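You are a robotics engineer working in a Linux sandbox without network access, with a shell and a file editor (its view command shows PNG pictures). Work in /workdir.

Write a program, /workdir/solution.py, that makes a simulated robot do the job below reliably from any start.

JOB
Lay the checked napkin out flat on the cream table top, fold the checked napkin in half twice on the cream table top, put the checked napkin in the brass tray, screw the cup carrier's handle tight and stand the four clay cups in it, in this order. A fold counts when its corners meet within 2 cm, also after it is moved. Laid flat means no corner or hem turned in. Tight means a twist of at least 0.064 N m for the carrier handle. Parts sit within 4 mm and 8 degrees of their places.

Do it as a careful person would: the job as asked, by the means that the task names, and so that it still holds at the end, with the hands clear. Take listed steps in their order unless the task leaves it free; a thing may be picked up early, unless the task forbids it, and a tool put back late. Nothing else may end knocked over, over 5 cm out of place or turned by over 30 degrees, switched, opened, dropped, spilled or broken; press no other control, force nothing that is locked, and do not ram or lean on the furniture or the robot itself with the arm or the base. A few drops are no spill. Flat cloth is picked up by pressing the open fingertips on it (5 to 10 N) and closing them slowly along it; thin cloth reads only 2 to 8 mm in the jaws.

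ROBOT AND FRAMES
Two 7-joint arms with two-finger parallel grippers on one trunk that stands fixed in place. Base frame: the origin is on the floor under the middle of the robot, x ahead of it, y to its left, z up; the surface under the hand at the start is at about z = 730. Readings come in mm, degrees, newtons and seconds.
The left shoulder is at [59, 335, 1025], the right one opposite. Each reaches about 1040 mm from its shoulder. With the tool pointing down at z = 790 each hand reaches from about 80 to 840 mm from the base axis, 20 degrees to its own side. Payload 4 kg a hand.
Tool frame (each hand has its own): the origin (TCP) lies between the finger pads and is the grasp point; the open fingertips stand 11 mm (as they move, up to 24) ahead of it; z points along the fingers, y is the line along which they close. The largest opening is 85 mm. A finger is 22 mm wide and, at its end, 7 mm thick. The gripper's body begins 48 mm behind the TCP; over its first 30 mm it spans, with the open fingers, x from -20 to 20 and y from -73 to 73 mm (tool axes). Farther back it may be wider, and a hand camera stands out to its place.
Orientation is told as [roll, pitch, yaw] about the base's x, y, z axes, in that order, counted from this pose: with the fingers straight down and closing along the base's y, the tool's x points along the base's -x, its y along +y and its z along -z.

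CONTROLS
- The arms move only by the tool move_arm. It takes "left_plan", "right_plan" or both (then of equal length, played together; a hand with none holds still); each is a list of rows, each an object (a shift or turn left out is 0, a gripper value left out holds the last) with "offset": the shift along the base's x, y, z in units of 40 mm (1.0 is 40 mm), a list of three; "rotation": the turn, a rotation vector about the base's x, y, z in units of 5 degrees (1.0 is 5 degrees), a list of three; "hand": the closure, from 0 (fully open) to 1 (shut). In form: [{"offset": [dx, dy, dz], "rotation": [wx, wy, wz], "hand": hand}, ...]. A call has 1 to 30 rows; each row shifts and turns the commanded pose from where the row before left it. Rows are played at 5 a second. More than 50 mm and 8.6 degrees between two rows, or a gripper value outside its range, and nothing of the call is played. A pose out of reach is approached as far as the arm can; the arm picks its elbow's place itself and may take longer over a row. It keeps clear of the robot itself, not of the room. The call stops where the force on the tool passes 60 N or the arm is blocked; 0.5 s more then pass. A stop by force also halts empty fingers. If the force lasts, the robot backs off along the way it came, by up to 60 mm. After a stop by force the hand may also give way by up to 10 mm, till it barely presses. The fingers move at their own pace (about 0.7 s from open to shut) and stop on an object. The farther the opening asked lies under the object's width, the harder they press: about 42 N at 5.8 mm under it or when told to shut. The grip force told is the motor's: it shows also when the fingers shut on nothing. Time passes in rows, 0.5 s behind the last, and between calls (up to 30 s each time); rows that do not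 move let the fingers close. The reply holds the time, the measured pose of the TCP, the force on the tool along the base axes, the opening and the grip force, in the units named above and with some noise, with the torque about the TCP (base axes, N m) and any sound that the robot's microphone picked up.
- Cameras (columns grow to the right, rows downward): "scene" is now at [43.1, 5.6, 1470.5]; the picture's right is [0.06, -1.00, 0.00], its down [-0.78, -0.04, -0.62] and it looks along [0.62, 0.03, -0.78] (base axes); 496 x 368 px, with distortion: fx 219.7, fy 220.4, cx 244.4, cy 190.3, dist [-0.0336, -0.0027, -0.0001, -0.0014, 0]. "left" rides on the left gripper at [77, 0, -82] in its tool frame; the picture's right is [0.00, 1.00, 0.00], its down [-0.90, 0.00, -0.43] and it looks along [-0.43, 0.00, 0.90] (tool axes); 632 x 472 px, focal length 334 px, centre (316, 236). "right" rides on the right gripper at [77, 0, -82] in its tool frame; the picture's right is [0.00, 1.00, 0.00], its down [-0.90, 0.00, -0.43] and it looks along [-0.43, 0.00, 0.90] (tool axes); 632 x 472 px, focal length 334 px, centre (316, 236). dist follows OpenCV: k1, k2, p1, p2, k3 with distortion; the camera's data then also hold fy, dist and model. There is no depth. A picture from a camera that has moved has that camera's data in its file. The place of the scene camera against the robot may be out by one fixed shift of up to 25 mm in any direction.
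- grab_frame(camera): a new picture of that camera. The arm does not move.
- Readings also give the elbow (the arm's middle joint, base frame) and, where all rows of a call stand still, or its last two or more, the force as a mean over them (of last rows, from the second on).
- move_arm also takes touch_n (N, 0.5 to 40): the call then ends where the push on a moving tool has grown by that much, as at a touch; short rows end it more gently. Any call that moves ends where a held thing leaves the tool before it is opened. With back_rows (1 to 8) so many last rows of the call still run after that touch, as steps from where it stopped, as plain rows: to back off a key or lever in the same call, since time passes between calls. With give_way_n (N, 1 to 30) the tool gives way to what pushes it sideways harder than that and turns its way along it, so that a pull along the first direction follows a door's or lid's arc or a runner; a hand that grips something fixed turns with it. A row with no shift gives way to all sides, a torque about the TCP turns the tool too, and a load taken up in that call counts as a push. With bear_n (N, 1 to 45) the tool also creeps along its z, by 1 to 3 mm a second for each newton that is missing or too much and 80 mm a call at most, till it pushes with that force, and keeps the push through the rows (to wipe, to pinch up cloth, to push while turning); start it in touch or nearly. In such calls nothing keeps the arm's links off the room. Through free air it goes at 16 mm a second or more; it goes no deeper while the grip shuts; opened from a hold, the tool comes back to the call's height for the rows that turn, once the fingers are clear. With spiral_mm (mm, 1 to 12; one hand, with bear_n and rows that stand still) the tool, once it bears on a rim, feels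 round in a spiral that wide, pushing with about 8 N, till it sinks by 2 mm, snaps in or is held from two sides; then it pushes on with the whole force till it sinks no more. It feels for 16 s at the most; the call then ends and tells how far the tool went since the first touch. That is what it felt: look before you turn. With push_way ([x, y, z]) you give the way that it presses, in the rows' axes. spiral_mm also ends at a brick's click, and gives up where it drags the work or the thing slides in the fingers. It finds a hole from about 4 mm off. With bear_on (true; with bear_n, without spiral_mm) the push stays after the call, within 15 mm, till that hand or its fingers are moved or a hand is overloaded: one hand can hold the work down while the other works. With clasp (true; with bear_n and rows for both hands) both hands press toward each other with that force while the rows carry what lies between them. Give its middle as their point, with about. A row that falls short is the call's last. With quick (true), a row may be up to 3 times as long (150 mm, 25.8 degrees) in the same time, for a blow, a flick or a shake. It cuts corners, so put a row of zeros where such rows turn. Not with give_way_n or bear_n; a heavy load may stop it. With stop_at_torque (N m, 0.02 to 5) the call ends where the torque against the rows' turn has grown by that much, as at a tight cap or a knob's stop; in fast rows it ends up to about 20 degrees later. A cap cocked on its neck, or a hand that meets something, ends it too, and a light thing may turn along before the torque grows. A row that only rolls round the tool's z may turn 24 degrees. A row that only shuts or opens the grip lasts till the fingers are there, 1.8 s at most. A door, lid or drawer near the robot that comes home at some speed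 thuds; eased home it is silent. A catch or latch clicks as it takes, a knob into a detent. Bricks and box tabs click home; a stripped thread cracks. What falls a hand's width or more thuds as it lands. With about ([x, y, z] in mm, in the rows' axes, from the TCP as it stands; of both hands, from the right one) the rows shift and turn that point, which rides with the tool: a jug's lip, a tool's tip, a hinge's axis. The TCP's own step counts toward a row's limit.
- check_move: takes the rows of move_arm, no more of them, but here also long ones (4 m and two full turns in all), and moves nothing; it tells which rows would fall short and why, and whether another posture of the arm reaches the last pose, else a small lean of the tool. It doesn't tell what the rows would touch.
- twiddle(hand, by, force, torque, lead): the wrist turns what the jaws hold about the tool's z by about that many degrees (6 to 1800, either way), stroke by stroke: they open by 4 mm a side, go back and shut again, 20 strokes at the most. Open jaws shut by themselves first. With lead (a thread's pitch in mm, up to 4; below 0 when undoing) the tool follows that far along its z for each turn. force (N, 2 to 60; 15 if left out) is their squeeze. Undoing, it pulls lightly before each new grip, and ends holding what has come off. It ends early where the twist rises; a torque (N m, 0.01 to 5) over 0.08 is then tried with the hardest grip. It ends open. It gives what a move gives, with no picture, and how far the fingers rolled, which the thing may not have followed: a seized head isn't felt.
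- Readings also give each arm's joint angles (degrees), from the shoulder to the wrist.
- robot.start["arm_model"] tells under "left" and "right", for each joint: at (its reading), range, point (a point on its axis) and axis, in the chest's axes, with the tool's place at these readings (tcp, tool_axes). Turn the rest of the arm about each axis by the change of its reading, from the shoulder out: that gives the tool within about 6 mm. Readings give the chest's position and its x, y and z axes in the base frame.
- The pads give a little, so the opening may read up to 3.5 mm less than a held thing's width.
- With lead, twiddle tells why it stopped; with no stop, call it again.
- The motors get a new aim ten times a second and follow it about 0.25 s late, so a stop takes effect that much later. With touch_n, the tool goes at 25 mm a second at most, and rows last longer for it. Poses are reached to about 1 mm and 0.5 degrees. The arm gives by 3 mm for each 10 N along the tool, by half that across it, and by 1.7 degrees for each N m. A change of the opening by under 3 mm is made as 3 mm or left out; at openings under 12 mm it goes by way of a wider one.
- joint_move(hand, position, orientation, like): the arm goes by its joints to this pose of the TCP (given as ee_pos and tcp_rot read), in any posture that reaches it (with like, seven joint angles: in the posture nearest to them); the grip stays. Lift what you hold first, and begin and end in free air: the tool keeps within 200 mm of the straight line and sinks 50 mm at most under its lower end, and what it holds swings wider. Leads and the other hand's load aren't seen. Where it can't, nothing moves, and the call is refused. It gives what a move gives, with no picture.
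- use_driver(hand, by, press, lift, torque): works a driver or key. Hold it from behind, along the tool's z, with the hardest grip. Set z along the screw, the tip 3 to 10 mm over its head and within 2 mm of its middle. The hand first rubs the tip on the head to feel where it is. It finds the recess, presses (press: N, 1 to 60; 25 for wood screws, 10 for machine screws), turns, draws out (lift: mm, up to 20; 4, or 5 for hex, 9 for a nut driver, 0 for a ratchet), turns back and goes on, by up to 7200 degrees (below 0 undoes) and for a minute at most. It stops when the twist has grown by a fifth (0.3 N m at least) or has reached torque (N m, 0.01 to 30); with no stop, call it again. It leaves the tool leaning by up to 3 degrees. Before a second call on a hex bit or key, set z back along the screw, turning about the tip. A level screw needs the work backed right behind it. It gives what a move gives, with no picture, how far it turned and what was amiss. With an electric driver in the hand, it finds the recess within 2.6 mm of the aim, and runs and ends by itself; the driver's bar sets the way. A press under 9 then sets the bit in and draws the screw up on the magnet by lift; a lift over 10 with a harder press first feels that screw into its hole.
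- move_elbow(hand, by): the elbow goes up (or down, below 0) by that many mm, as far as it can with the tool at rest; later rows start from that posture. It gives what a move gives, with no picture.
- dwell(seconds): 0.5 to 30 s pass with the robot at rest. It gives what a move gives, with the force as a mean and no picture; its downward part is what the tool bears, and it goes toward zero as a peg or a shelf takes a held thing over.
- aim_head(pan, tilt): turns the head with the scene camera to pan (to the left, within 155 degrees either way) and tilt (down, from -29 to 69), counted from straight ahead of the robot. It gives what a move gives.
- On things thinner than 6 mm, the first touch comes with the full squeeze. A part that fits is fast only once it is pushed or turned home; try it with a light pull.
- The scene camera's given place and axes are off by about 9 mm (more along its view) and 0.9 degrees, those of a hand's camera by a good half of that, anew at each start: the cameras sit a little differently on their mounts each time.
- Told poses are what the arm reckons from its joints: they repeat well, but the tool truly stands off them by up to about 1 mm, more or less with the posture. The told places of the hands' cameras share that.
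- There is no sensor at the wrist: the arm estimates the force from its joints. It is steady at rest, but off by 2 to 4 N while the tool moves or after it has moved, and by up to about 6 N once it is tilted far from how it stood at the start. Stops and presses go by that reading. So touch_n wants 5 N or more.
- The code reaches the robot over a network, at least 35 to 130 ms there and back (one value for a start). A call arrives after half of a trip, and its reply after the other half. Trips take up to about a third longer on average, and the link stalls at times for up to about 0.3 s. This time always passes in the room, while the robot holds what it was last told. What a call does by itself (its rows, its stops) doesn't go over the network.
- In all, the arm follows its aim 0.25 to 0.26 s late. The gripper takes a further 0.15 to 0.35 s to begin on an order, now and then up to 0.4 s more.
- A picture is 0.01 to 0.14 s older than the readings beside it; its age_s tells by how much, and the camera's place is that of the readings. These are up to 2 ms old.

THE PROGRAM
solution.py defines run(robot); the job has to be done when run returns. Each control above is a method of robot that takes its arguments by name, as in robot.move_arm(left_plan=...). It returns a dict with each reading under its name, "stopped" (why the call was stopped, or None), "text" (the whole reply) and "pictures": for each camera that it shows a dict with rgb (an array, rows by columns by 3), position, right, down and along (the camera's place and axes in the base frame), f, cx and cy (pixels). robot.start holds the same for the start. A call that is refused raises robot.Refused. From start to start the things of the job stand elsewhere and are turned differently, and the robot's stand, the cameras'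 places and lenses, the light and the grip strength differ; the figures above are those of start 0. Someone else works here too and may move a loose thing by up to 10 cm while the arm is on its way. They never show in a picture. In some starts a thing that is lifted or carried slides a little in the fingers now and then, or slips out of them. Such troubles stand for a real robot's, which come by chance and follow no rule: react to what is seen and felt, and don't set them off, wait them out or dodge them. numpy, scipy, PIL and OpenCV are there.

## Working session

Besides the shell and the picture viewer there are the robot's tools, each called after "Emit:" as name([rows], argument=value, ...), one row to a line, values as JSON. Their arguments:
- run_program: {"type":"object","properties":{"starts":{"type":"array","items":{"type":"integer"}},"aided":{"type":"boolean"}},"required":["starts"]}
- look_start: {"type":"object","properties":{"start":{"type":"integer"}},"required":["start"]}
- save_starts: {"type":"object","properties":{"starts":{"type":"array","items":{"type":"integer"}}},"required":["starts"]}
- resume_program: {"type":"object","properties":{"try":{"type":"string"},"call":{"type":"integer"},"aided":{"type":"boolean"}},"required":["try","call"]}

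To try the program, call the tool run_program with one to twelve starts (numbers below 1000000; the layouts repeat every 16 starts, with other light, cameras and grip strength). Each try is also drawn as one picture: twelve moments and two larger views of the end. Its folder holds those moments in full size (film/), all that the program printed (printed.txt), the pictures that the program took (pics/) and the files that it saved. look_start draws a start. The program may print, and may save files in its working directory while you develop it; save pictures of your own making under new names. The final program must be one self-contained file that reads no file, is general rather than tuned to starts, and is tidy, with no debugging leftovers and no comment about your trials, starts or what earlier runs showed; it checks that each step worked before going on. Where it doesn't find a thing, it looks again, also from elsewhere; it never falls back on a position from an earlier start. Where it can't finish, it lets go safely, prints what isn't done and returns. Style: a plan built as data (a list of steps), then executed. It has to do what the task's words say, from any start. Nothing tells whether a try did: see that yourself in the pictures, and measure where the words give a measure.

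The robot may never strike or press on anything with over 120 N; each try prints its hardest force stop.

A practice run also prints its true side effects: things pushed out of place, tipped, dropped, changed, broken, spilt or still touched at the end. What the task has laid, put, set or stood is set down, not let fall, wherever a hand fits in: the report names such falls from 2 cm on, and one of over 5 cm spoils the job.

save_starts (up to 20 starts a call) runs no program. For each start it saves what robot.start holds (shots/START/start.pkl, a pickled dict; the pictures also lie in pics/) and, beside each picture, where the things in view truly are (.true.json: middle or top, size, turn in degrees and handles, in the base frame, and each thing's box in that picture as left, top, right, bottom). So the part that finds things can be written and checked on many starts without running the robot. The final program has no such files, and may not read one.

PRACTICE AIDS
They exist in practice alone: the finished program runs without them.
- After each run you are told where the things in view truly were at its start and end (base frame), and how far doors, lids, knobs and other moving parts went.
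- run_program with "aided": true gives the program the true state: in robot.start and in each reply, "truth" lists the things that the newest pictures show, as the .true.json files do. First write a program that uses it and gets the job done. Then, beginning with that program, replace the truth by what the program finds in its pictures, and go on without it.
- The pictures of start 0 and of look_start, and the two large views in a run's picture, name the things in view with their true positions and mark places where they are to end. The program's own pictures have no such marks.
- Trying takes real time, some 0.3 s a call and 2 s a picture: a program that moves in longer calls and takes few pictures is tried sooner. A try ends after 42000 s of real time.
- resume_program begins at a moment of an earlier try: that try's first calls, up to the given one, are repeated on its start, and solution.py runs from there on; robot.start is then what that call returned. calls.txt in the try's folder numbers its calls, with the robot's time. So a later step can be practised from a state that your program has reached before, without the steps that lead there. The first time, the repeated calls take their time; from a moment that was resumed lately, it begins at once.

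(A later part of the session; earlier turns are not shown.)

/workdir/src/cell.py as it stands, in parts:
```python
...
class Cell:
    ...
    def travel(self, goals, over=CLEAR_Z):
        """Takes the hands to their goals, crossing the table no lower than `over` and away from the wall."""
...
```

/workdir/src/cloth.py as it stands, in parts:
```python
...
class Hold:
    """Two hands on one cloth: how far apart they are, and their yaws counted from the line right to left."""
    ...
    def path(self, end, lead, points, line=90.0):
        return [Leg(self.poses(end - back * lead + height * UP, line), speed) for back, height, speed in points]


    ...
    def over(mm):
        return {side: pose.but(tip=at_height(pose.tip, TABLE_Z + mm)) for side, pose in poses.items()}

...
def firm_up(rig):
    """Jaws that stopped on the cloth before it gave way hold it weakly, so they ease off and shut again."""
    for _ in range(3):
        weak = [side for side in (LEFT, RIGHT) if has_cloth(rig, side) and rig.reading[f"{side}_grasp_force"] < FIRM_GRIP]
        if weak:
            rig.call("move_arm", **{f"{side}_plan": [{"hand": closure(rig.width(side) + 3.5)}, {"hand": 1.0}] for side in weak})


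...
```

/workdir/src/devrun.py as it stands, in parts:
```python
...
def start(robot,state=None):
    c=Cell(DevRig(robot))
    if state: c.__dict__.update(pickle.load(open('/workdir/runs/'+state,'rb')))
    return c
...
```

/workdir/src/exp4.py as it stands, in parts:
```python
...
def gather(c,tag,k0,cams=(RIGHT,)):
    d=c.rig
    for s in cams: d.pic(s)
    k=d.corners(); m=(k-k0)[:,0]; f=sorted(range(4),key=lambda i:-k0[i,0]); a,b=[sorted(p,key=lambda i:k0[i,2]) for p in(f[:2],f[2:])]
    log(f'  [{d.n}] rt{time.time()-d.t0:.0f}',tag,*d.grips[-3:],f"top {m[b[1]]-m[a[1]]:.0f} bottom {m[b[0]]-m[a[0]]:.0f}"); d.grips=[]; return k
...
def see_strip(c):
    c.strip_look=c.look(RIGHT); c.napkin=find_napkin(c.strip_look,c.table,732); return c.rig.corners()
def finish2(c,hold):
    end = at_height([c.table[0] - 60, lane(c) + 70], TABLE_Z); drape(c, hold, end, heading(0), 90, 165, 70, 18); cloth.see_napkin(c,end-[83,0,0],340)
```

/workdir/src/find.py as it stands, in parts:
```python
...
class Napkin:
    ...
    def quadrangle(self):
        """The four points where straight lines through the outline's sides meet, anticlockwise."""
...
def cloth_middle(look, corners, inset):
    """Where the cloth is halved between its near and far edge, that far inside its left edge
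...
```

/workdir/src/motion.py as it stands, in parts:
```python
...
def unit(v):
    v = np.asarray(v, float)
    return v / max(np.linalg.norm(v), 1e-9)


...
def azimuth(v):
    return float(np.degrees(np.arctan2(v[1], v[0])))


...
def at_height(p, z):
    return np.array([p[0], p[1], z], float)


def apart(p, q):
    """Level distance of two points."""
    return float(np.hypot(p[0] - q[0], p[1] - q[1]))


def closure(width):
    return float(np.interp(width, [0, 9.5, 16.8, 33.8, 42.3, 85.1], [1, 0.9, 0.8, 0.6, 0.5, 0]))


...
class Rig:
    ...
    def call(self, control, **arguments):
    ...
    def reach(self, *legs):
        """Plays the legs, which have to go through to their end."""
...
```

```bash
cd /workdir; cat src/motion.py; ls runs/050_start16/shots; cat runs/050_start16/printed.txt
```

```text
from contextlib import suppress
from dataclasses import dataclass, replace
from itertools import combinations, permutations, product

import numpy as np
from scipy.spatial.transform import Rotation

# --- Robot geometry (mm, degrees) ---
LEFT, RIGHT = "left", "right"
SHOULDER = {LEFT: np.array([60.0, 335.0, 1025.0]), RIGHT: np.array([60.0, -335.0, 1025.0])}
UPPER_ARM, FOREARM, WRIST_TO_TIP = 421.0, 314.4, 333.0
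TCP_TO_TIP = 23.5                       # with the jaws nearly shut
CAMERA = np.array([77.0, 0.0, -105.5])  # from the fingertips, tool axes
TOOL_DOWN = np.diag([-1.0, 1.0, -1.0])
UP = np.array([0.0, 0.0, 1.0])
OPEN, SHUT = 85.0, 0.0
ROWS_PER_S, ROWS_PER_CALL = 5.0, 30


class Trouble(Exception):
    """A step did not work out."""


def unit(v):
    v = np.asarray(v, float)
    return v / max(np.linalg.norm(v), 1e-9)


def heading(degrees):
    """Level unit vector with that azimuth."""
    return np.array([np.cos(np.radians(degrees)), np.sin(np.radians(degrees)), 0.0])


def azimuth(v):
    return float(np.degrees(np.arctan2(v[1], v[0])))


def wrap(degrees, period=360.0):
    return (degrees + period / 2) % period - period / 2


def at_height(p, z):
    return np.array([p[0], p[1], z], float)


def apart(p, q):
    """Level distance of two points."""
    return float(np.hypot(p[0] - q[0], p[1] - q[1]))


def closure(width):
    return float(np.interp(width, [0, 9.5, 16.8, 33.8, 42.3, 85.1], [1, 0.9, 0.8, 0.6, 0.5, 0]))


@dataclass(frozen=True)
class Pose:
    """A hand's place: the point between the shut fingertips, the yaw, and the lean
    (a level vector in degrees, toward where the fingers point). The jaws close across
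    the yaw's heading; the hand camera sits on the side opposite to that heading."""
    tip: np.ndarray
    yaw: float
    lean: np.ndarray = (0.0, 0.0, 0.0)
    width: float = None

    def axes(self):
        tilt = Rotation.from_rotvec([self.lean[1], -self.lean[0], 0], degrees=True)
        return (tilt * Rotation.from_euler("z", self.yaw, degrees=True)).as_matrix() @ TOOL_DOWN

    def tcp(self):
        return np.asarray(self.tip, float) - TCP_TO_TIP * self.axes()[:, 2]

    def but(self, **changes):
        return replace(self, **changes)

    def shifted(self, by):
        return replace(self, tip=np.asarray(self.tip, float) + by)


def hand_blocks(width):
    """The hand as blocks, from the fingers up, each given by its eight corners from the fingertips (tool axes)."""
    half, end = width / 2, np.interp(width, [35, 60, OPEN], [0, -4, -12])
    finger = [((-11, 11), (half, half + 11), (end - 38, end)),
              ((-14, 14), (half, half + 24), (end - 62, end - 30)),
              ((-19, 19), (half / 2, 63 + width / 8), (-115, end - 60))]
    spans = [(x, sign * np.array(y), z) for x, y, z in finger for sign in (1, -1)]
    body = [((-x, x), (-y, y), (-380, -101)) for x, y in ((39, 17), (30, 30), (17, 41))]
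    spans += [((-20, 20), (-30, 30), (-115, -71)), *body, ((-44, 44), (-44, 44), (-380, -170)),
              ((-58, -33), (-17, 17), (-145, -101)), ((62, 100), (-14, 14), (-135, -97))]
    return np.array([list(product(*span)) for span in spans], float)


def hand_corners(pose, width):
    return hand_blocks(width) @ pose.axes().T + pose.tip


def hand_distance(pose, width, points):
    """How near the hand comes to the points."""
    blocks = hand_blocks(width)
    local = ((points - pose.tip) @ pose.axes())[:, None]
    return float(np.linalg.norm(np.clip(local, blocks.min(1), blocks.max(1)) - local, axis=2).min())


def hands_apart(poses):
    """How near two hands, with their jaws half open, come to each other."""
    corners = hand_corners(poses[RIGHT], OPEN / 2)
    return hand_distance(poses[LEFT], OPEN / 2, np.linspace(corners[:, ::2], corners[:, 1::2], 8).reshape(-1, 3))


def arm_azimuth(side, pose):
    """Azimuth of the wrist from its shoulder."""
    return azimuth(pose.tip - WRIST_TO_TIP * pose.axes()[:, 2] - SHOULDER[side])


def posture(side, pose):
    """Rough joint angles for the pose with the elbow straight up; None if out of reach or if the wrist would flip."""
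    along = pose.axes()[:, 2]
    arm = pose.tip - WRIST_TO_TIP * along - SHOULDER[side]
    span = np.linalg.norm(arm)
    if not 250 < span < 714:
        return None
    bend = np.degrees(np.arccos((span ** 2 - UPPER_ARM ** 2 - FOREARM ** 2) / (2 * UPPER_ARM * FOREARM)))
    lift = np.degrees(np.arccos(arm[2] / span) - np.arcsin(FOREARM * np.sin(np.radians(bend)) / span))
    slope = np.radians(lift + bend)
    forearm = np.sin(slope) * heading(azimuth(arm)) + np.cos(slope) * UP
    cock = np.degrees(np.arccos(forearm @ along))
    if cock > 108 or np.arctan2(along @ heading(azimuth(arm)), along[2]) % (2 * np.pi) < slope + 0.2:
        return None
    mirror = -1 if side == LEFT else 1
    roll = wrap(pose.yaw - azimuth(arm) - 180)
    return [float(q) for q in (mirror * azimuth(arm), lift, 0, bend, 0, cock, mirror * roll)]


def reachable(side, pose, toward=None):
    """The pose, leaning outward or inward (or along `toward`) as much as the reach asks for."""
    way = heading(azimuth(pose.tip - SHOULDER[side])) if toward is None else toward
    for extra in sorted(np.arange(-45, 46, 1.5), key=abs):
        leaning = pose.but(lean=np.asarray(pose.lean) + extra * way)
        if posture(side, leaning):
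            return leaning
    raise Trouble(f"{np.round(pose.tip).tolist()} is out of the {side} hand's reach")


@dataclass
class Leg:
    """One straight stretch for one hand or both."""
    goals: dict
    speed: float = 240.0
    rows: int = 1


class Rig:
    """Moves the arms and keeps the newest readings."""

    def __init__(self, robot):
        self.robot = robot
        self.reading = robot.start

    def call(self, control, **arguments):
        try:
            reply = getattr(self.robot, control)(**arguments)
        except self.robot.Refused as refusal:
            raise Trouble(f"{control} was refused: {refusal}") from refusal
        if "left_ee_pos" in reply:
            self.reading = reply
        return reply

    def width(self, side):
        return self.reading[f"{side}_width"]

    def pose(self, side):
        """The measured pose, its yaw counted through the last joint's range."""
        turn = Rotation.from_euler("xyz", self.reading[f"{side}_tcp_rot"], degrees=True)
        along = turn.apply(-UP)
        lean = unit(at_height(along, 0)) * np.degrees(np.arccos(np.clip(-along[2], -1, 1)))
        upright = Rotation.from_rotvec([-lean[1], lean[0], 0], degrees=True) * turn
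        pose = Pose(np.array(self.reading[f"{side}_ee_pos"]) + TCP_TO_TIP * along,
                    azimuth(upright.apply([1, 0, 0])), lean)
        roll = self.reading[f"{side}_joint angles"][6] * (-1 if side == LEFT else 1)
        wound = arm_azimuth(side, pose) + 180 + roll
        return pose.but(yaw=wound + wrap(pose.yaw - wound))

    def rows(self, legs):
        """The rows of move_arm that lead through these legs."""
        now = {side: self.pose(side) for leg in legs for side in leg.goals}
        plans = {side: [] for side in now}
        widths = {side: self.width(side) for side in now}
        for leg in legs:
            goals, count = dict(now), leg.rows
            for side, goal in leg.goals.items():
                middle = arm_azimuth(side, goal) + 180
                goal = goals[side] = goal.but(yaw=middle + wrap(goal.yaw - middle))
                tilt = np.linalg.norm(np.subtract(goal.lean, now[side].lean))
                way = np.linalg.norm(goal.tip - now[side].tip) + TCP_TO_TIP * np.radians(tilt)
                roll = abs(goal.yaw - now[side].yaw)
                slant = np.radians(max(np.linalg.norm(goal.lean), np.linalg.norm(now[side].lean)))
                turn = np.sqrt(roll ** 2 + tilt ** 2 + 2 * roll * tilt * np.sin(slant / 2))
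                count = max(count, way * ROWS_PER_S / leg.speed, turn / 8.4)
            count = int(np.ceil(count))
            for side, start in now.items():
                goal, last = goals[side], start
                for share in np.arange(1, count + 1) / count:
                    here = Pose(start.tip + share * (goal.tip - start.tip),
                                start.yaw + share * (goal.yaw - start.yaw),
                                start.lean + share * np.subtract(goal.lean, start.lean))
                    turn = Rotation.from_matrix(here.axes() @ last.axes().T).as_rotvec(degrees=True)
                    row = {"offset": ((here.tcp() - last.tcp()) / 40).tolist(),
                           "rotation": (turn / 5).tolist()}
                    if goal.width is not None:
                        row["hand"] = closure(widths[side] + share * (goal.width - widths[side]))
                    plans[side].append(row)
                    last = here
                if goal.width is not None:
                    widths[side] = goal.width
                now[side] = last
        return plans

    def move(self, *legs, **options):
        """Plays the legs; returns why the arms were stopped, or None."""
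        plans = self.rows(legs)
        for first in range(0, len(next(iter(plans.values()))), ROWS_PER_CALL):
            part = {f"{side}_plan": rows[first:first + ROWS_PER_CALL] for side, rows in plans.items()}
            stopped = self.call("move_arm", **part, **options)["stopped"]
            if stopped:
                return stopped
        return None

    def reach(self, *legs):
        """Plays the legs, which have to go through to their end."""
        stopped = self.move(*legs)
        if stopped:
            raise Trouble(f"the arm was stopped: {stopped}")
        for side, goal in legs[-1].goals.items():
            if np.linalg.norm(self.pose(side).tip - goal.tip) > 12:
                raise Trouble(f"the {side} hand fell short of {np.round(goal.tip).tolist()}")

    def swing(self, side, pose):
        """Takes a free hand to the pose by its joints, ending with the elbow up."""
        turn = Rotation.from_matrix(pose.axes() @ TOOL_DOWN).as_euler("xyz", degrees=True)
        return self.call("joint_move", hand=side, position=pose.tcp().tolist(),
                         orientation=turn.tolist(), like=posture(side, pose))["stopped"]


def looking(side, target, height, yaw=180.0):
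    """The pose with the camera that high over the target and the fingers out of the way."""
    for tilt in range(13, 45, 3):
        pose = Pose(np.zeros(3), yaw, -tilt * heading(yaw), OPEN)
        sight = pose.axes() @ [-np.sin(np.radians(13)), 0, np.cos(np.radians(13))]
        pose = pose.but(tip=np.asarray(target) - height * sight - pose.axes() @ CAMERA)
        if posture(side, pose):
            return pose
    return reachable(side, pose)
001_right.pkl
007_right.pkl
008_left.pkl
012_right.pkl
  [8] rt174 f14 61.7:2.8,9,15/1.9,8,13 63.6:1.9,39,3/1.6,38,3 top 23 bottom 19
  SHORT by 12 ["left joints allow a turn about the tool's z of: [320.0, -70.0]", "right joints allow a turn about the tool's z of: [100.0, -310.0]"] [[594.0, 2.0, 879.0], [600.0, -139.0, 880.0]] [39.8, 51.3, 20.3, 54.4, -15.7, 77.1, -115.1]
[12] nap 0.29 s[166,160,200,205] b[0,4,1,34] | 0.29
```

```bash
cd /workdir; cat tools/shots.py; python3 tools/shots.py 2 700 050_start16:1,7,8,12; cat src/dev2.py
```

```text
import sys,glob,pickle,cv2,numpy as np
# usage: shots.py cols width [crop=x0,y0,x1,y1] run:n,n ...
cols,w=int(sys.argv[1]),int(sys.argv[2]); ims=[]; crop=None
for a in sys.argv[3:]:
    if a.startswith('crop='): crop=[int(v) for v in a[5:].split(',')]; continue
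    run,_,ns=a.partition(':'); run=glob.glob(f'/workdir/runs/{run}*')[0]
    for f in ([glob.glob(f'{run}/shots/{int(n):03d}_*')[0] for n in ns.split(',')] if ns else sorted(glob.glob(run+'/shots/*'))):
        im=pickle.load(open(f,'rb'))['pic']['rgb'][...,::-1]
        if crop: im=im[crop[1]:crop[3],crop[0]:crop[2]]
        h=int(w*im.shape[0]/im.shape[1]) if not ims else ims[0].shape[0]
        im=cv2.resize((255*(im/255)**.8).astype('u1'),(w,h),interpolation=cv2.INTER_CUBIC if w>im.shape[1] else cv2.INTER_AREA)
        cv2.putText(im,run.split('/')[-1][:3]+' '+f.split('/')[-1][:-4],(4,14),0,.45,(0,255,255),1); ims.append(im)
while len(ims)%cols: ims.append(ims[0]*0)
cv2.imwrite('/workdir/viz/a.png',np.vstack([np.hstack(ims[i:i+cols]) for i in range(0,len(ims),cols)]))
"""Development rig: logs calls, saves pictures with truth."""
import json, os, time, pickle
import numpy as np
from motion import *
def startno(): return int(os.getcwd().split('start')[-1].split('_')[0])
class DevRig(Rig):
    def __init__(s,robot):
        super().__init__(robot); s.n=0; s.maxelbow=0; s.tw=[]; s.grips=[]; s.truth={}; s.t0=time.time(); s.take(robot.start)
        if 'left_ee_pos' not in s.reading: s.call('dwell',seconds=0.5)
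    def take(s,r):
        by={}
        for t in r.get('truth') or []: by.setdefault(t['name'],[]).append(t)
        s.truth.update(by)
    def call(s,control,**k):
        r=super().call(control,**k); s.n+=1; s.take(r)
        if s.n>4: s.maxelbow=max(s.maxelbow,s.reading['left_elbow'][1])
        if control=='move_arm' and any(p[-1].get('hand')==1.0 and len(p)<3 for q,p in k.items() if q.endswith('_plan')): s.grips.append(f"{r['time_s']%100:.1f}:"+'/'.join(f"{r[a+'_width']},{r[a+'_grasp_force']:.0f},{r[a+'_wrist_force'][2]:.0f}" for a in(LEFT,RIGHT)))
        if control=='twiddle': s.tw.append(round(r['fingers rolled']))
        if r.get('stopped') and 'as was asked' not in r['stopped'] and 'torque asked' not in r['stopped']: print('  stopped:',r['stopped'][:150])
        for cam,p in r.get('pictures',{}).items():
            os.makedirs('shots',exist_ok=True)
            pickle.dump({'pic':p,'cam':cam,'truth':r.get('truth'),'reading':{k:v for k,v in s.reading.items() if k not in('pictures','text','truth','arm_model')}},open(f'shots/{s.n:03d}_{cam}.pkl','wb'))
        return r
    def move(s,*legs,**k):
        st=super().move(*legs,**k)
        off=max(np.linalg.norm(s.pose(a).tip-g.tip) for a,g in legs[-1].goals.items())
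        if st and 'left the tool' in st: print('  SLIP at',[np.round(s.pose(a).tip).tolist() for a in legs[-1].goals],s.n)
        elif off>10 and not k: print('  SHORT by',round(off),[l[:300] for l in s.reading['text'].split('\n') if not l.startswith(('left_','right_','chest','head','time_s','truth'))][:3],[np.round(s.pose(a).tip).tolist() for a in(LEFT,RIGHT)],s.reading['left_joint angles'])
        return st
    def pic(s,cam): return s.call('grab_frame',camera=cam)['pictures'][cam]
    def thing(s,name): return s.truth[name][0]
    def corners(s): return np.array(s.thing('checked napkin')['own_corners'])
    def show(s,tag,arms=(LEFT,RIGHT),nap=True):
        o=f"[{s.n}] t={s.reading['time_s']} rt={time.time()-s.t0:.0f} {tag}:"
        for a in arms:
            p=s.pose(a); r=s.reading
            o+=f" {a[0].upper()}{np.round(p.tip).astype(int).tolist()} y{p.yaw:.0f} l{np.linalg.norm(p.lean):.0f} w{r[a+'_width']} F{np.round(r[a+'_wrist_force']).astype(int).tolist()} j3={r[a+'_joint angles'][2]:.0f} ey={r[a+'_elbow'][1]:.0f}"
        if nap: o+=f" nap{s.corners().astype(int).tolist()} {s.thing('checked napkin')['lies_open']}"
        print(o.replace(', ',','))
```

View /workdir/viz/a.png

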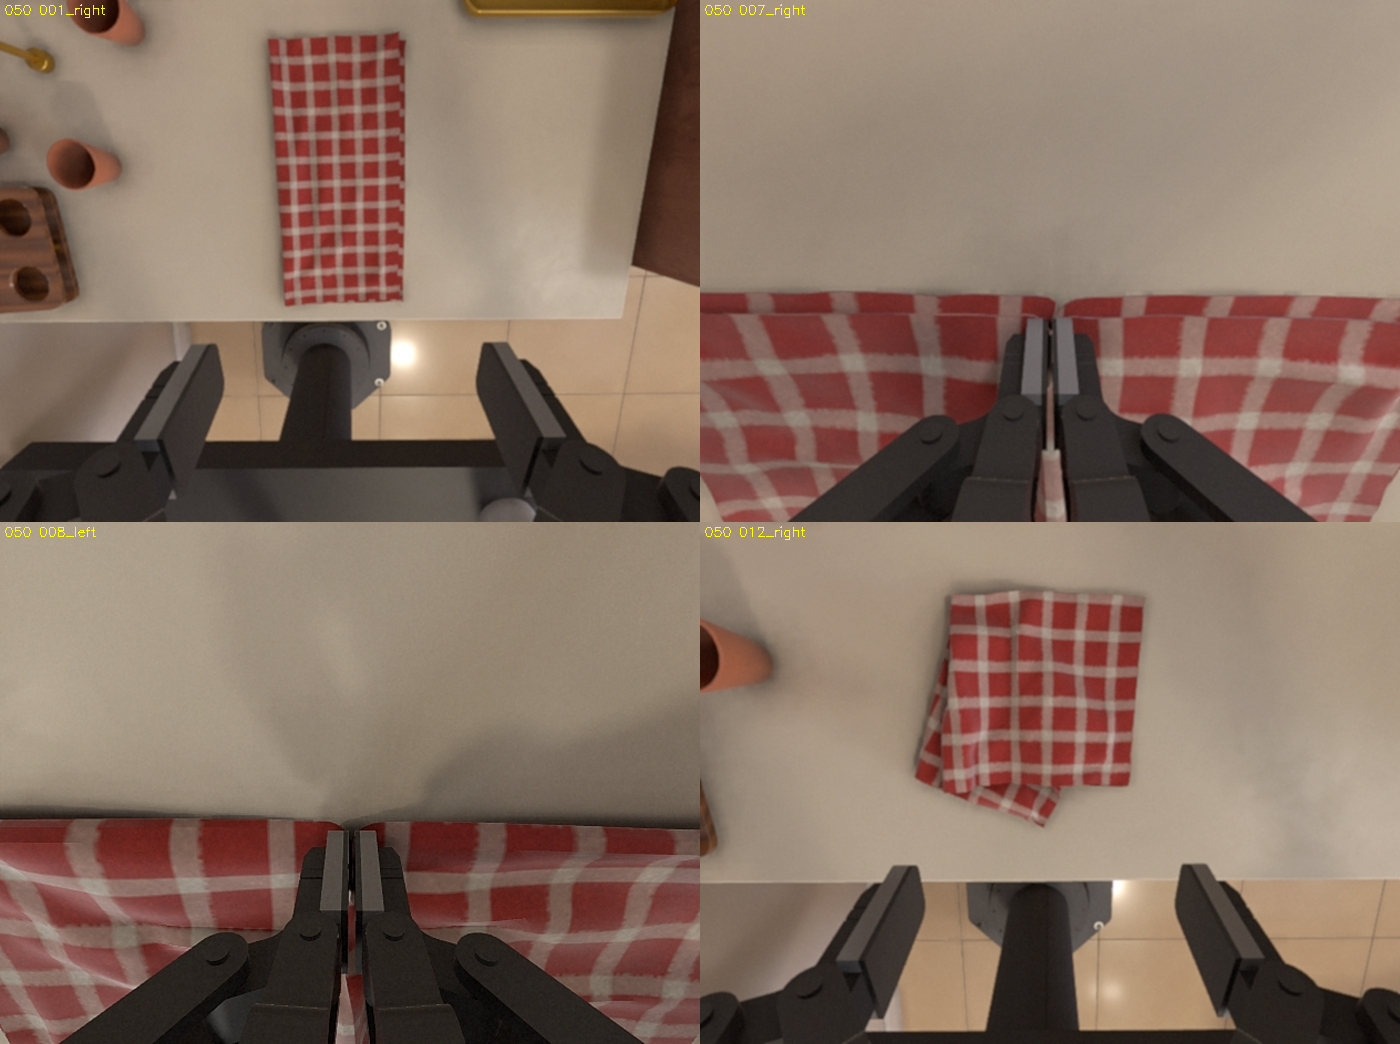

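```bash
cd /workdir; ls runs | tr '\n' ' '; ls runs/016_start3/pics runs/017_start3/pics runs/042*/shots; cat runs/042*/printed.txt | cut -c1-300
```

```text
002_start3 003_start3 003_start5 004_start19 004_start3 004_start35 004_start51 004_start67 004_start83 005_start51 007_start22 007_start3 008_start22 008_start3 009_start3 010_start3 011_start3 012_start3 013_start3 014_start3 015_start3 016_start3 017_start3 018_start3 019_start3 020_start3 021_start3 022_start3 023_start3 024_start3 025_start100 025_start101 025_start102 025_start103 025_start96 025_start97 025_start98 025_start99 026_start3 026_start7 027_start0 027_start4 028_start0 028_start5 029_start5 030_start5 031_start5 032_start5 033_start5 034_start5 035_start112 035_start119 036_start119 037_start112 038_start119 039_start119 040_start119 041_start119 041_start16 042_start16 043_start16 044_start16 045_start16 046_start1 046_start9 047_start1 048_start16 049_start16 050_start16 runs/016_start3/pics:
084_right.json
084_right.png
085_scene.json
085_scene.png
095_right.json
095_right.png
096_scene.json
096_scene.png

runs/017_start3/pics:
085_right.json
085_right.png
086_scene.json
086_scene.png
090_right.json
090_right.png
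097_right.json
097_right.png
103_right.json
103_right.png
109_right.json
109_right.png
115_right.json
115_right.png
116_left.json
116_left.png

runs/042_start16/shots:
001_right.pkl
005_right.pkl
008_right.pkl
012_right.pkl
015_right.pkl
019_right.pkl
022_right.pkl
026_right.pkl
029_right.pkl
033_right.pkl
036_right.pkl
[[170,-9,12],[162,-18,5],[-168,-24,4],[-162,-17,8]]
  [5] rt34 x0 op24 f7 fast w2.5 f38 F6 top 27 bottom 22 [[-10,-9,1],[-5,-5,-1],[17,-13,0],[17,-14,0]]
  [8] rt58    undone w24.5 f0 F0 top 11 bottom 7 [[-3,-3,2],[1,0,0],[8,-7,0],[8,-8,0]]
  [12] rt126 x-50 op30 f7 fast w2.5 f16 F6 top 30 bottom 23 [[-8,-8,0],[-1,-2,-1],[22,-11,-1],[22,-12,1]]
  [15] rt152    undone w30.4 f0 F0 top 12 bottom 9 [[-8,-8,0],[-1,-2,-1],[8,-7,0],[4,-5,0]]
  [19] rt260 x50 op24 f7 slow w2.8 f7 F7 top 12 bottom 6 [[-13,-8,-2],[-7,-4,1],[-1,0,0],[-1,-1,0]]
  [22] rt288    undone w23.6 f0 F1 top 2 bottom -3 [[-3,-3,-1],[2,0,2],[-1,0,0],[-1,-1,0]]
  [26] rt375 x-100 op24 f15 fast w6.5 f4 F15 top 12 bottom 16 [[1,0,0],[0,0,0],[16,0,0],[13,2,2]]
  [29] rt402    undone w24.5 f0 F0 top -2 bottom 3 [[1,0,0],[0,0,0],[3,0,0],[-1,2,-1]]
  [33] rt500 x100 op38 f7 fast w2.5 f16 F8 top 31 bottom 21 [[-26,-1,9],[-17,-4,-1],[4,-3,0],[5,-3,0]]
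  [36] rt535    undone w38.4 f0 F1 top 8 bottom 8 [[-3,-2,3],[-4,-4,-1],[4,-3,0],[5,-3,0]]
```

```bash
cd /workdir; python3 - <<'E'
import cv2,numpy as np
fs=['016_start3/pics/084_right','016_start3/pics/095_right','017_start3/pics/090_right','017_start3/pics/097_right','017_start3/pics/103_right','017_start3/pics/109_right']
ims=[]
for f in fs:
    im=cv2.imread('runs/'+f+'.png')[200:400,166:466]
    im=cv2.resize((255*(im/255)**.7).astype('u1'),None,fx=2.5,fy=2.5,interpolation=cv2.INTER_CUBIC); cv2.putText(im,f,(4,14),0,.45,(0,255,255),1); ims.append(im)
cv2.imwrite('viz/a.png',np.vstack([np.hstack(ims[i:i+2]) for i in (0,2,4)]))
E
cat runs/016*/printed.txt runs/017*/printed.txt | cut -c1-220
```

```text
above t 137.0 [(28.8, 0.2, np.float64(734.5), 2.7), (30.5, 0.0, np.float64(735.0), 0.4)] 
bear t 137.8 [(28.8, 0.1, np.float64(733.4), 2.5), (30.5, 0.0, np.float64(732.5), 1.6)] 
20 t 139.2 [(18.8, 0.7, np.float64(732.3), 6.3), (20.4, 0.2, np.float64(732.2), 7.7)] 
10 t 140.6 [(8.4, 3.9, np.float64(732.3), 7.4), (8.1, 7.6, np.float64(732.4), 7.4)] 
0 t 146.1 [(8.4, 4.0, np.float64(732.3), 7.3), (8.1, 6.9, np.float64(732.3), 7.5)] 
wait t 147.3 [(8.4, 4.1, np.float64(732.3), 7.3), (8.1, 7.1, np.float64(732.3), 7.6)] 
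again t 149.4 [(2.0, 32.0, np.float64(734.0), 8.6), (7.3, 17.7, np.float64(732.3), 8.7)] 
up t 151.0 [(1.7, 32.0, np.float64(925.9), 0.5), (7.3, 17.7, np.float64(926.0), -0.1)] 
[11] t=151.0 rt=217 up: L[547,4,926] y270 l0 w1.7 F[0,-3,0] j3=36 ey=105 R[547,-144,926] y90 l0 w7.3 F[0,3,0] j3=37 ey=-167 nap[[575,-143,771],[529,-152,775],[506,19,731],[589,2,734]] 0.1
(-110, 20, 30, [0]) t 139.2 [(2.0, 32.1, 732.3, 7.7), (2.0, 31.6, 732.5, 7.0)]
   up t 140.0 [(2.0, 32.1, 762.8, -0.6), (2.0, 31.8, 762.5, -1.1)]
(110, -20, 30, [15, 0]) t 151.5 [(3.9, 3.6, 732.4, 7.0), (6.7, 9.2, 732.3, 7.3)]
  SHORT by 6 
   up t 152.8 [(1.7, 31.7, 759.0, 0.4), (6.4, 8.7, 759.3, 1.0)]
(-55, -20, 40, [0]) t 158.9 [(2.5, 31.9, 732.2, 6.7), (2.8, 31.5, 732.3, 6.4)]
   up t 159.7 [(2.5, 31.4, 761.0, 0.8), (2.8, 31.7, 761.3, -0.9)]
(55, 20, 40, [27, 14, 0]) t 171.6 [(2.5, 6.5, 732.3, 7.0), (3.6, 5.8, 732.1, 6.8)]
   up t 172.4 [(2.5, 6.6, 760.4, 1.1), (3.1, 3.3, 760.0, 0.7)]
(0, 20, 30, [15, 0]) t 183.3 [(6.4, 5.5, 732.5, 7.3), (2.5, 32.2, 732.3, 8.4)]
   up t 185.1 [(2.0, 31.6, 925.1, 0.7), (2.5, 32.1, 925.5, -1.5)]
[26] t=185.1 rt=553 up: L[547,2,925] y290 l0 w2.0 F[0,0,1] j3=36 ey=102 R[546,-143,926] y110 l0 w2.5 F[0,1,-2] j3=29 ey=-187 nap[[552,-159,794],[516,-144,766],[529,-142,750],[547,-153,787]] 0.06
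```

View /workdir/viz/a.png

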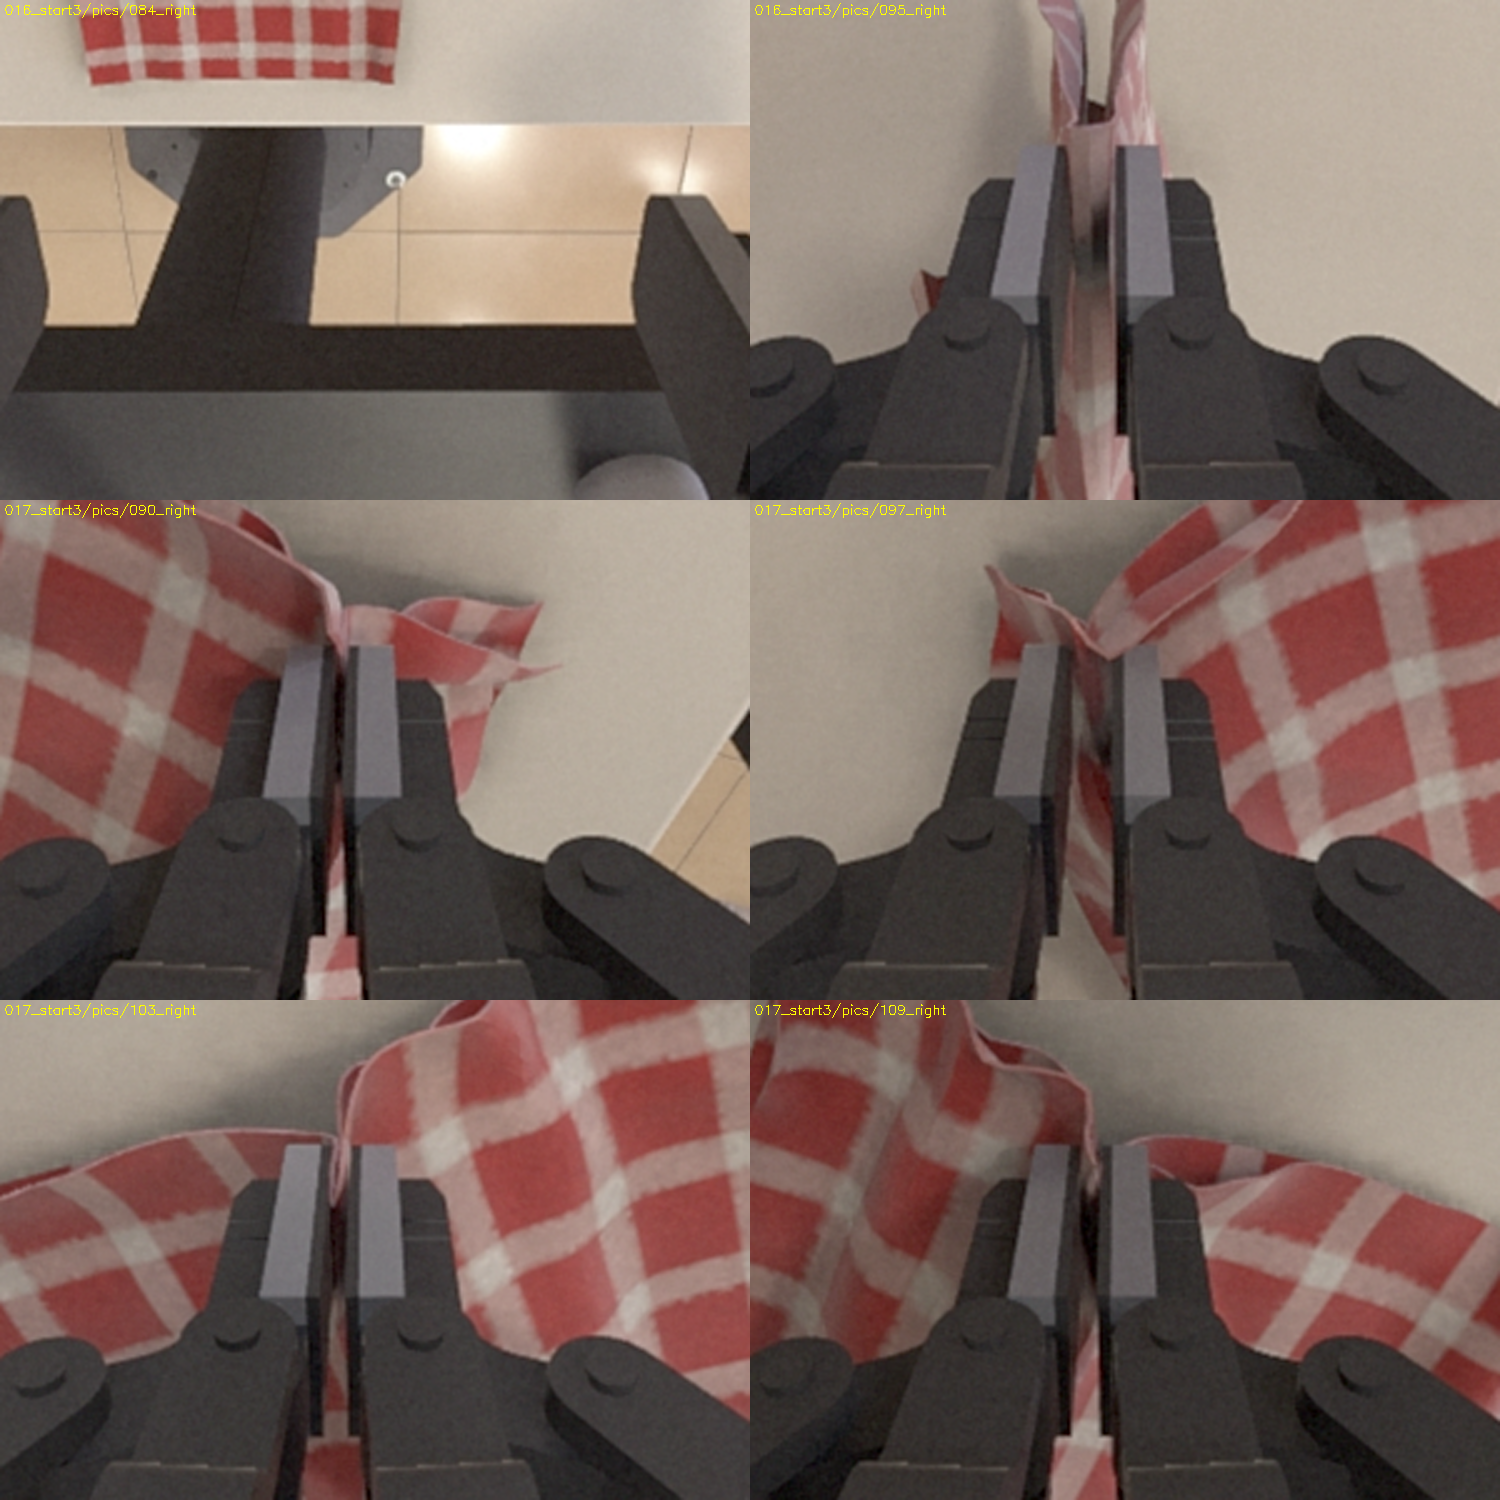

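```bash
cd /workdir; for r in 018_start3 027_start4 028_start5 029_start5 030_start5 031_start5 041_start16 043_start16 047_start1 048_start16 049_start16; do echo == $r; grep -v "^  SHORT" runs/$r/printed.txt | grep -iE "pinch|GAP|top-bot|op[0-9]|w[0-9]\.[0-9]" | tail -5 | cut -c1-260; done
```

```text
== 018_start3
[3] t=138.8 rt=28 pinched: L[550,0,732] y270 l0 w2.5 F[-1,0,8] j3=31 ey=62 R[550,-141,732] y90 l0 w2.5 F[-1,2,6] j3=30 ey=-128 nap[[700,-153,748],[400,-155,744],[395,-154,731],[698,-152,737]] 0.45
[6] t=141.9 rt=65 hang: L[376,32,895] y270 l0 w2.5 F[0,-1,1] j3=39 ey=144 R[375,-112,894] y90 l0 w2.5 F[0,2,0] j3=39 ey=-191 nap[[402,-123,747],[352,-116,745],[369,-116,732],[387,-121,745]] 0.05
   pinch [(6.7, 13.9), (7.6, 9.6)]
[15] t=167.4 rt=235 pinched: L[608,33,733] y270 l0 w6.7 F[-1,-1,7] j3=31 ey=86 R[608,-108,733] y90 l0 w7.6 F[0,1,7] j3=30 ey=-120 nap[[484,-130,736],[475,-119,751],[465,-116,733],[480,-121,731]] 0.22
[18] t=172.6 rt=288 hang: L[482,-188,890] y256 l0 w6.4 F[0,0,1] j3=29 ey=25 R[448,-325,890] y76 l0 w7.3 F[-1,0,-1] j3=44 ey=-243 nap[[456,-335,732],[423,-330,756],[442,-337,743],[446,-338,751]] 0.06
== 027_start4
   pinch l[-122,-12] y270 l0 w2.4 f12 r[-123,-151] y90 l0 w2.9 f12
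[64] t=157 rt=918 nap 0.26 sides[175,172,169,174] blunt[11,1,8,2] box[176,177] | 0.27 [[-203,-133,1],[-208,-118,4],[-221,-111,4],[-210,-125,7]] gaps[8,12,15,16,18,29]
[72] t=174 rt=941 nap 0.26 sides[175,173,167,174] blunt[12,1,8,2] box[176,177] | 0.27 [[-203,-133,1],[-208,-118,4],[-221,-111,4],[-210,-125,7]] gaps[8,12,15,16,18,29]
   pinch l[-67,32] y270 l0 w3.3 f31 r[-67,-117] y90 l0 w5.9 f5
[80] t=202 rt=1119 nap 0.24 sides[154,173,157,177] blunt[12,1,6,1] box[159,181] | 0.25 [[-39,-376,5],[-42,-361,8],[-52,-351,8],[-41,-366,10]] gaps[5,11,14,16,19,28]
== 028_start5
   pinch l[-130,-7] y270 l0 w2.4 f34 r[-129,-147] y90 l0 w2.4 f34
[66] t=163 rt=1270 nap 0.25 sides[176,164,164,168] blunt[9,1,0,5] box[176,171] | 0.26 [[-209,-125,1],[-216,-120,5],[-220,-119,6],[-201,-130,8]] gaps[4,9,12,13,18,22]
[74] t=180 rt=1315 nap 0.25 sides[176,164,164,168] blunt[9,0,0,5] box[176,172] | 0.26 [[-209,-125,1],[-216,-120,5],[-220,-119,6],[-201,-130,8]] gaps[4,9,12,13,18,22]
   pinch l[-65,27] y270 l0 w2.8 f32 r[-65,-113] y90 l0 w3.5 f10
[83] t=208 rt=1776 nap 0.25 sides[182,164,158,178] blunt[28,0,4,1] box[181,182] | 0.26 [[-145,-327,9],[-125,-350,7],[-122,-351,7],[-105,-364,9]] gaps[3,21,24,31,33,54]
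== 029_start5
  [6] rt104 pinched z2 w2.8/2.8 [[158,-73,9],[157,-77,1],[-157,-80,1],[-141,-86,5]] 
  [11] rt166 hang z195 w2.8/2.4 [[22,-74,37],[11,-75,34],[3,-78,34],[-3,-89,53]] 33
  [13] rt210 laid z7 w2.8/2.8 [[-153,-77,1],[-159,-75,5],[-160,-78,6],[-141,-88,8]] 22
[17] t=166 rt=236 nap 0.26 sides[174,164,166,173] blunt[8,2,1,6] box[176,177] | 0.26 [[-213,-122,1],[-219,-120,5],[-220,-123,6],[-201,-133,8]] gaps[3,7,9,18,22,22]
== 030_start5
  [6] rt126 pinched z2 w2.4/2.1 [[166,-75,7],[161,-83,1],[-159,-87,1],[-149,-88,5]] 
  [11] rt258 hang z196 w2.4/2.1 [[10,-79,31],[0,-85,33],[-12,-87,32],[-18,-90,47]] 34
  [13] rt363 laid z8 w2.4/2.1 [[-156,-81,1],[-158,-84,4],[-158,-89,4],[-148,-92,7]] 15
[17] t=168 rt=389 nap 0.25 sides[165,166,171,171] blunt[2,3,2,5] box[172,175] | 0.26 [[-217,-126,1],[-219,-129,4],[-219,-134,4],[-209,-137,7]] gaps[5,5,9,11,13,15]
== 031_start5
  [6] rt126 pinched z2 w3.5/3.1 [[159,-75,8],[158,-80,1],[-157,-79,1],[-141,-85,5]] 
== 041_start16
   pinch l[-132,-14] y145 l0 w1.6 f39 r[-71,-302] y241 l0 w2.8 f5
   pinch l[10,52] y225 l4 w1.6 f39 r[15,-247] y137 l0 w1.9 f4
   pinch l[-113,35] y271 l0 w7.1 f17 r[-107,-276] y271 l0 w6.8 f21
[56] nap 0.48 s[332,162,334,163] b[3,7,2,1] | top-bot far[1,0][8,9,7] near[2,3][6,7,4] len 330/332
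   pinch l[-127,-11] y271 l0 w1.6 f39 r[-125,-149] y91 l0 w1.6 f38
== 043_start16
[22] nap 0.47 s[339,159,329,158] b[6,7,1,3] | top-bot far[1,0][-10,-6,8] near[2,3][-7,1,6] len 335/332
   pinch l[-126,-14] y269 l0 w2.5 f14 r[-128,-149] y89 l0 w3.1 f5
[31] nap 0.25 s[176,165,166,167] b[11,1,6,4] | GAP 27 [[0,6,-7,1],[1,-12,13,3],[2,7,-6,5],[3,-2,0,10]]
[39] nap 0.25 s[177,165,165,167] b[11,1,6,4] | GAP 27 [[0,6,-7,1],[1,-12,13,3],[2,7,-6,5],[3,-2,0,10]]
   pinch l[-48,24] y268 l16 w30.4 f0 r[-54,-113] y88 l16 w30.1 f0
== 047_start1
   pinch l[35,35] y218 l0  r[48,-164] y151 l0  48.3:3.5,8,6/4.5,10,8 51.2:2.9,34,3/1.9,34,2
   pinch l[-108,-36] y160 l0  r[17,-298] y237 l12  81.2:1.9,8,7/1.6,35,8 83.0:1.6,34,1/1.6,34,8
   pinch l[-130,40] y270 l0  r[-130,-265] y270 l0  10.7:3.5,4,8/3.5,4,9 13.3:1.9,34,0/1.9,32,-0
[52] nap 0.48 s[338,161,329,161] b[9,3,4,4] | top-bot far[1,0][10,1,5] near[2,3][9,-4,5] len 333/334
   pinch l[-122,-14] y270 l0  r[-122,-151] y90 l0  39.6:3.2,6,9/6.7,19,6 41.4:2.4,34,3/6.7,19,6
== 048_start16
   pinch l[-124,-12] y269 l0  r[-128,-150] y89 l0  61.8:1.9,17,8/1.6,39,6 63.8:1.6,38,1/1.6,39,6
[12] nap 0.27 s[175,168,164,186] b[19,7,1,4] | GAP 30 [[0,-6,11,1],[2,6,-14,2],[1,-10,11,6],[3,12,-9,8]]
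[20] nap 0.27 s[175,168,164,186] b[19,7,1,5] | GAP 30 [[0,-6,11,1],[2,6,-14,2],[1,-10,11,6],[3,12,-9,8]]
   pinch l[-49,23] y269 l34  r[-51,-118] y89 l22  0.7:1.6,39,6/1.9,39,2
[29] nap 0.26 s[169,165,164,187] b[16,2,2,7] | GAP 33 [[0,-8,12,5],[2,6,-13,7],[1,-9,13,9],[3,12,-12,13]]
== 049_start16
   pinch l[-124,-11] y272 l0  r[-119,-149] y92 l0  58.4:1.9,36,7/1.6,39,7
```

```bash
cd /workdir
cat >> src/exp4.py <<'E'
def strip_poses(c,op=28,inl=12,inr=12,dx=0,lean=0,slant=0):
    q=c.napkin.quadrangle(); left,right=(cloth_middle(c.strip_look,q,i) for i in(17,-17)); across=unit(left-right); ahead=np.cross(across,UP)
    left,right=left+(17-inl)*across+dx*ahead,right-(17-inr)*across+dx*ahead
    hold,line=Hold(apart(left,right),(180,slant)),azimuth(left-right); poses=hold.poses((left+right)/2,line,op)
    poses[RIGHT]=poses[RIGHT].but(lean=lean*across); return hold,poses
def press(c,poses,force=7):
    d=c.rig; over=lambda mm:{s:p.but(tip=at_height(p.tip,730+mm+11*np.sin(np.radians(np.linalg.norm(p.lean))))) for s,p in poses.items()}
    c.travel(over(25),over=750); d.reach(Leg(over(3),speed=140)); d.call('move_arm',bear_n=force,**{f'{s}_plan':[{}]*4 for s in poses})
def wlog(c): r=c.rig.reading; return '/'.join(f"{r[a+'_width']},{r[a+'_grasp_force']:.0f},{r[a+'_wrist_force'][2]:.0f}" for a in(LEFT,RIGHT))
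E
cat > solution.py <<'E'
import sys; sys.path.insert(0,'/workdir/src')
from exp4 import *
def run(robot):
    c=start(robot,'041_start16/states/056.pkl'); k=see_strip(c); d=c.rig
    hold,poses=strip_poses(c,34,13,16); press(c,poses); gather(c,'pressed '+wlog(c),k,())
    for w in(28,22,16):
        d.call('move_arm',**{f'{s}_plan':[{'hand':closure(w)}] for s in poses}); gather(c,wlog(c),k,(RIGHT,))
    d.call('move_arm',**{f'{s}_plan':[{'hand':1.}] for s in poses}); firm_up(d); gather(c,'shut',k,(RIGHT,))
    finish2(c,hold)
E
```

```text
(no output)
```

Emit:
resume_program(try="041_start16", call=56, aided=true)

```text
start 16: the program ran to its end; ended at 179 s after 17 calls; force stops 0; side effects: none; picture: runs/051_start16/film.png
truly, at the start (base frame, mm): checked napkin middle [735.0, -15.0, 744.0], its own corners [[762.0, 96.0, 731.0], [695.0, 3.0, 730.0], [736.0, -142.0, 731.0], [808.0, 0.0, 731.0]], 18% lying open; cream table top top [720.0, 10.0, 730.0], turned -90.0 degrees; tea tray top [664.0, -310.0, 734.0], turned -96.0 degrees; cup carrier middle [507.0, 379.0, 753.0], turned -86.0 degrees; clay tea cup middle [649.0, 368.0, 762.0], turned -130.0 degrees; clay tea cup middle [615.0, 230.0, 762.0], turned 62.0 degrees; clay tea cup middle [718.0, 151.0, 762.0], turned 53.0 degrees; clay tea cup middle [741.0, 395.0, 762.0], turned -174.0 degrees; carrier handle middle [739.0, 288.0, 793.0], turned -99.0 degrees; brass tray middle [664.0, -310.0, 741.0], turned -96.0 degrees; carrier leaflet middle [921.0, 254.0, 863.0], turned -89.0 degrees
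truly, at the end (base frame, mm): checked napkin middle [591.0, -34.0, 734.0], its own corners [[521.0, -120.0, 731.0], [502.0, -107.0, 731.0], [502.0, -113.0, 735.0], [509.0, -111.0, 740.0]], 26% lying open; cream table top top [720.0, 10.0, 730.0], turned -90.0 degrees; tea tray top [904.0, -336.0, 734.0], turned -90.0 degrees; cup carrier middle [507.0, 379.0, 753.0], turned -86.0 degrees; clay tea cup middle [649.0, 368.0, 762.0], turned -130.0 degrees; clay tea cup middle [615.0, 230.0, 762.0], turned 62.0 degrees; clay tea cup middle [774.0, 179.0, 762.0], turned 54.0 degrees; clay tea cup middle [741.0, 395.0, 762.0], turned -174.0 degrees; carrier handle middle [739.0, 288.0, 793.0], turned -99.0 degrees; carrier leaflet middle [921.0, 254.0, 863.0], turned -89.0 degrees
  [4] rt38 pressed 34.1,1,6/34.4,1,8 top 0 bottom 0
  [6] rt66 24.5,1,7/27.6,0,8 top 9 bottom 8
  [8] rt87 21.7,1,7/20.1,2,9 top 13 bottom 12
  [10] rt109 13.6,1,7/14.3,1,8 top 20 bottom 18
  [13] rt275 shut 65.3:2.5,39,6/2.8,10,8 67.1:2.5,39,7/1.9,39,2 top 33 bottom 22
[17] nap 0.26 s[174,166,170,166] b[5,3,1,0] | GAP 23 [[0,12,-7,1],[1,-6,6,1],[2,-6,0,5],[3,0,2,10]]
```

```bash
cd /workdir; python3 tools/shots.py 2 760 crop=216,230,416,380 051_start16:6,8,10,13
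```

```text
(no output)
```

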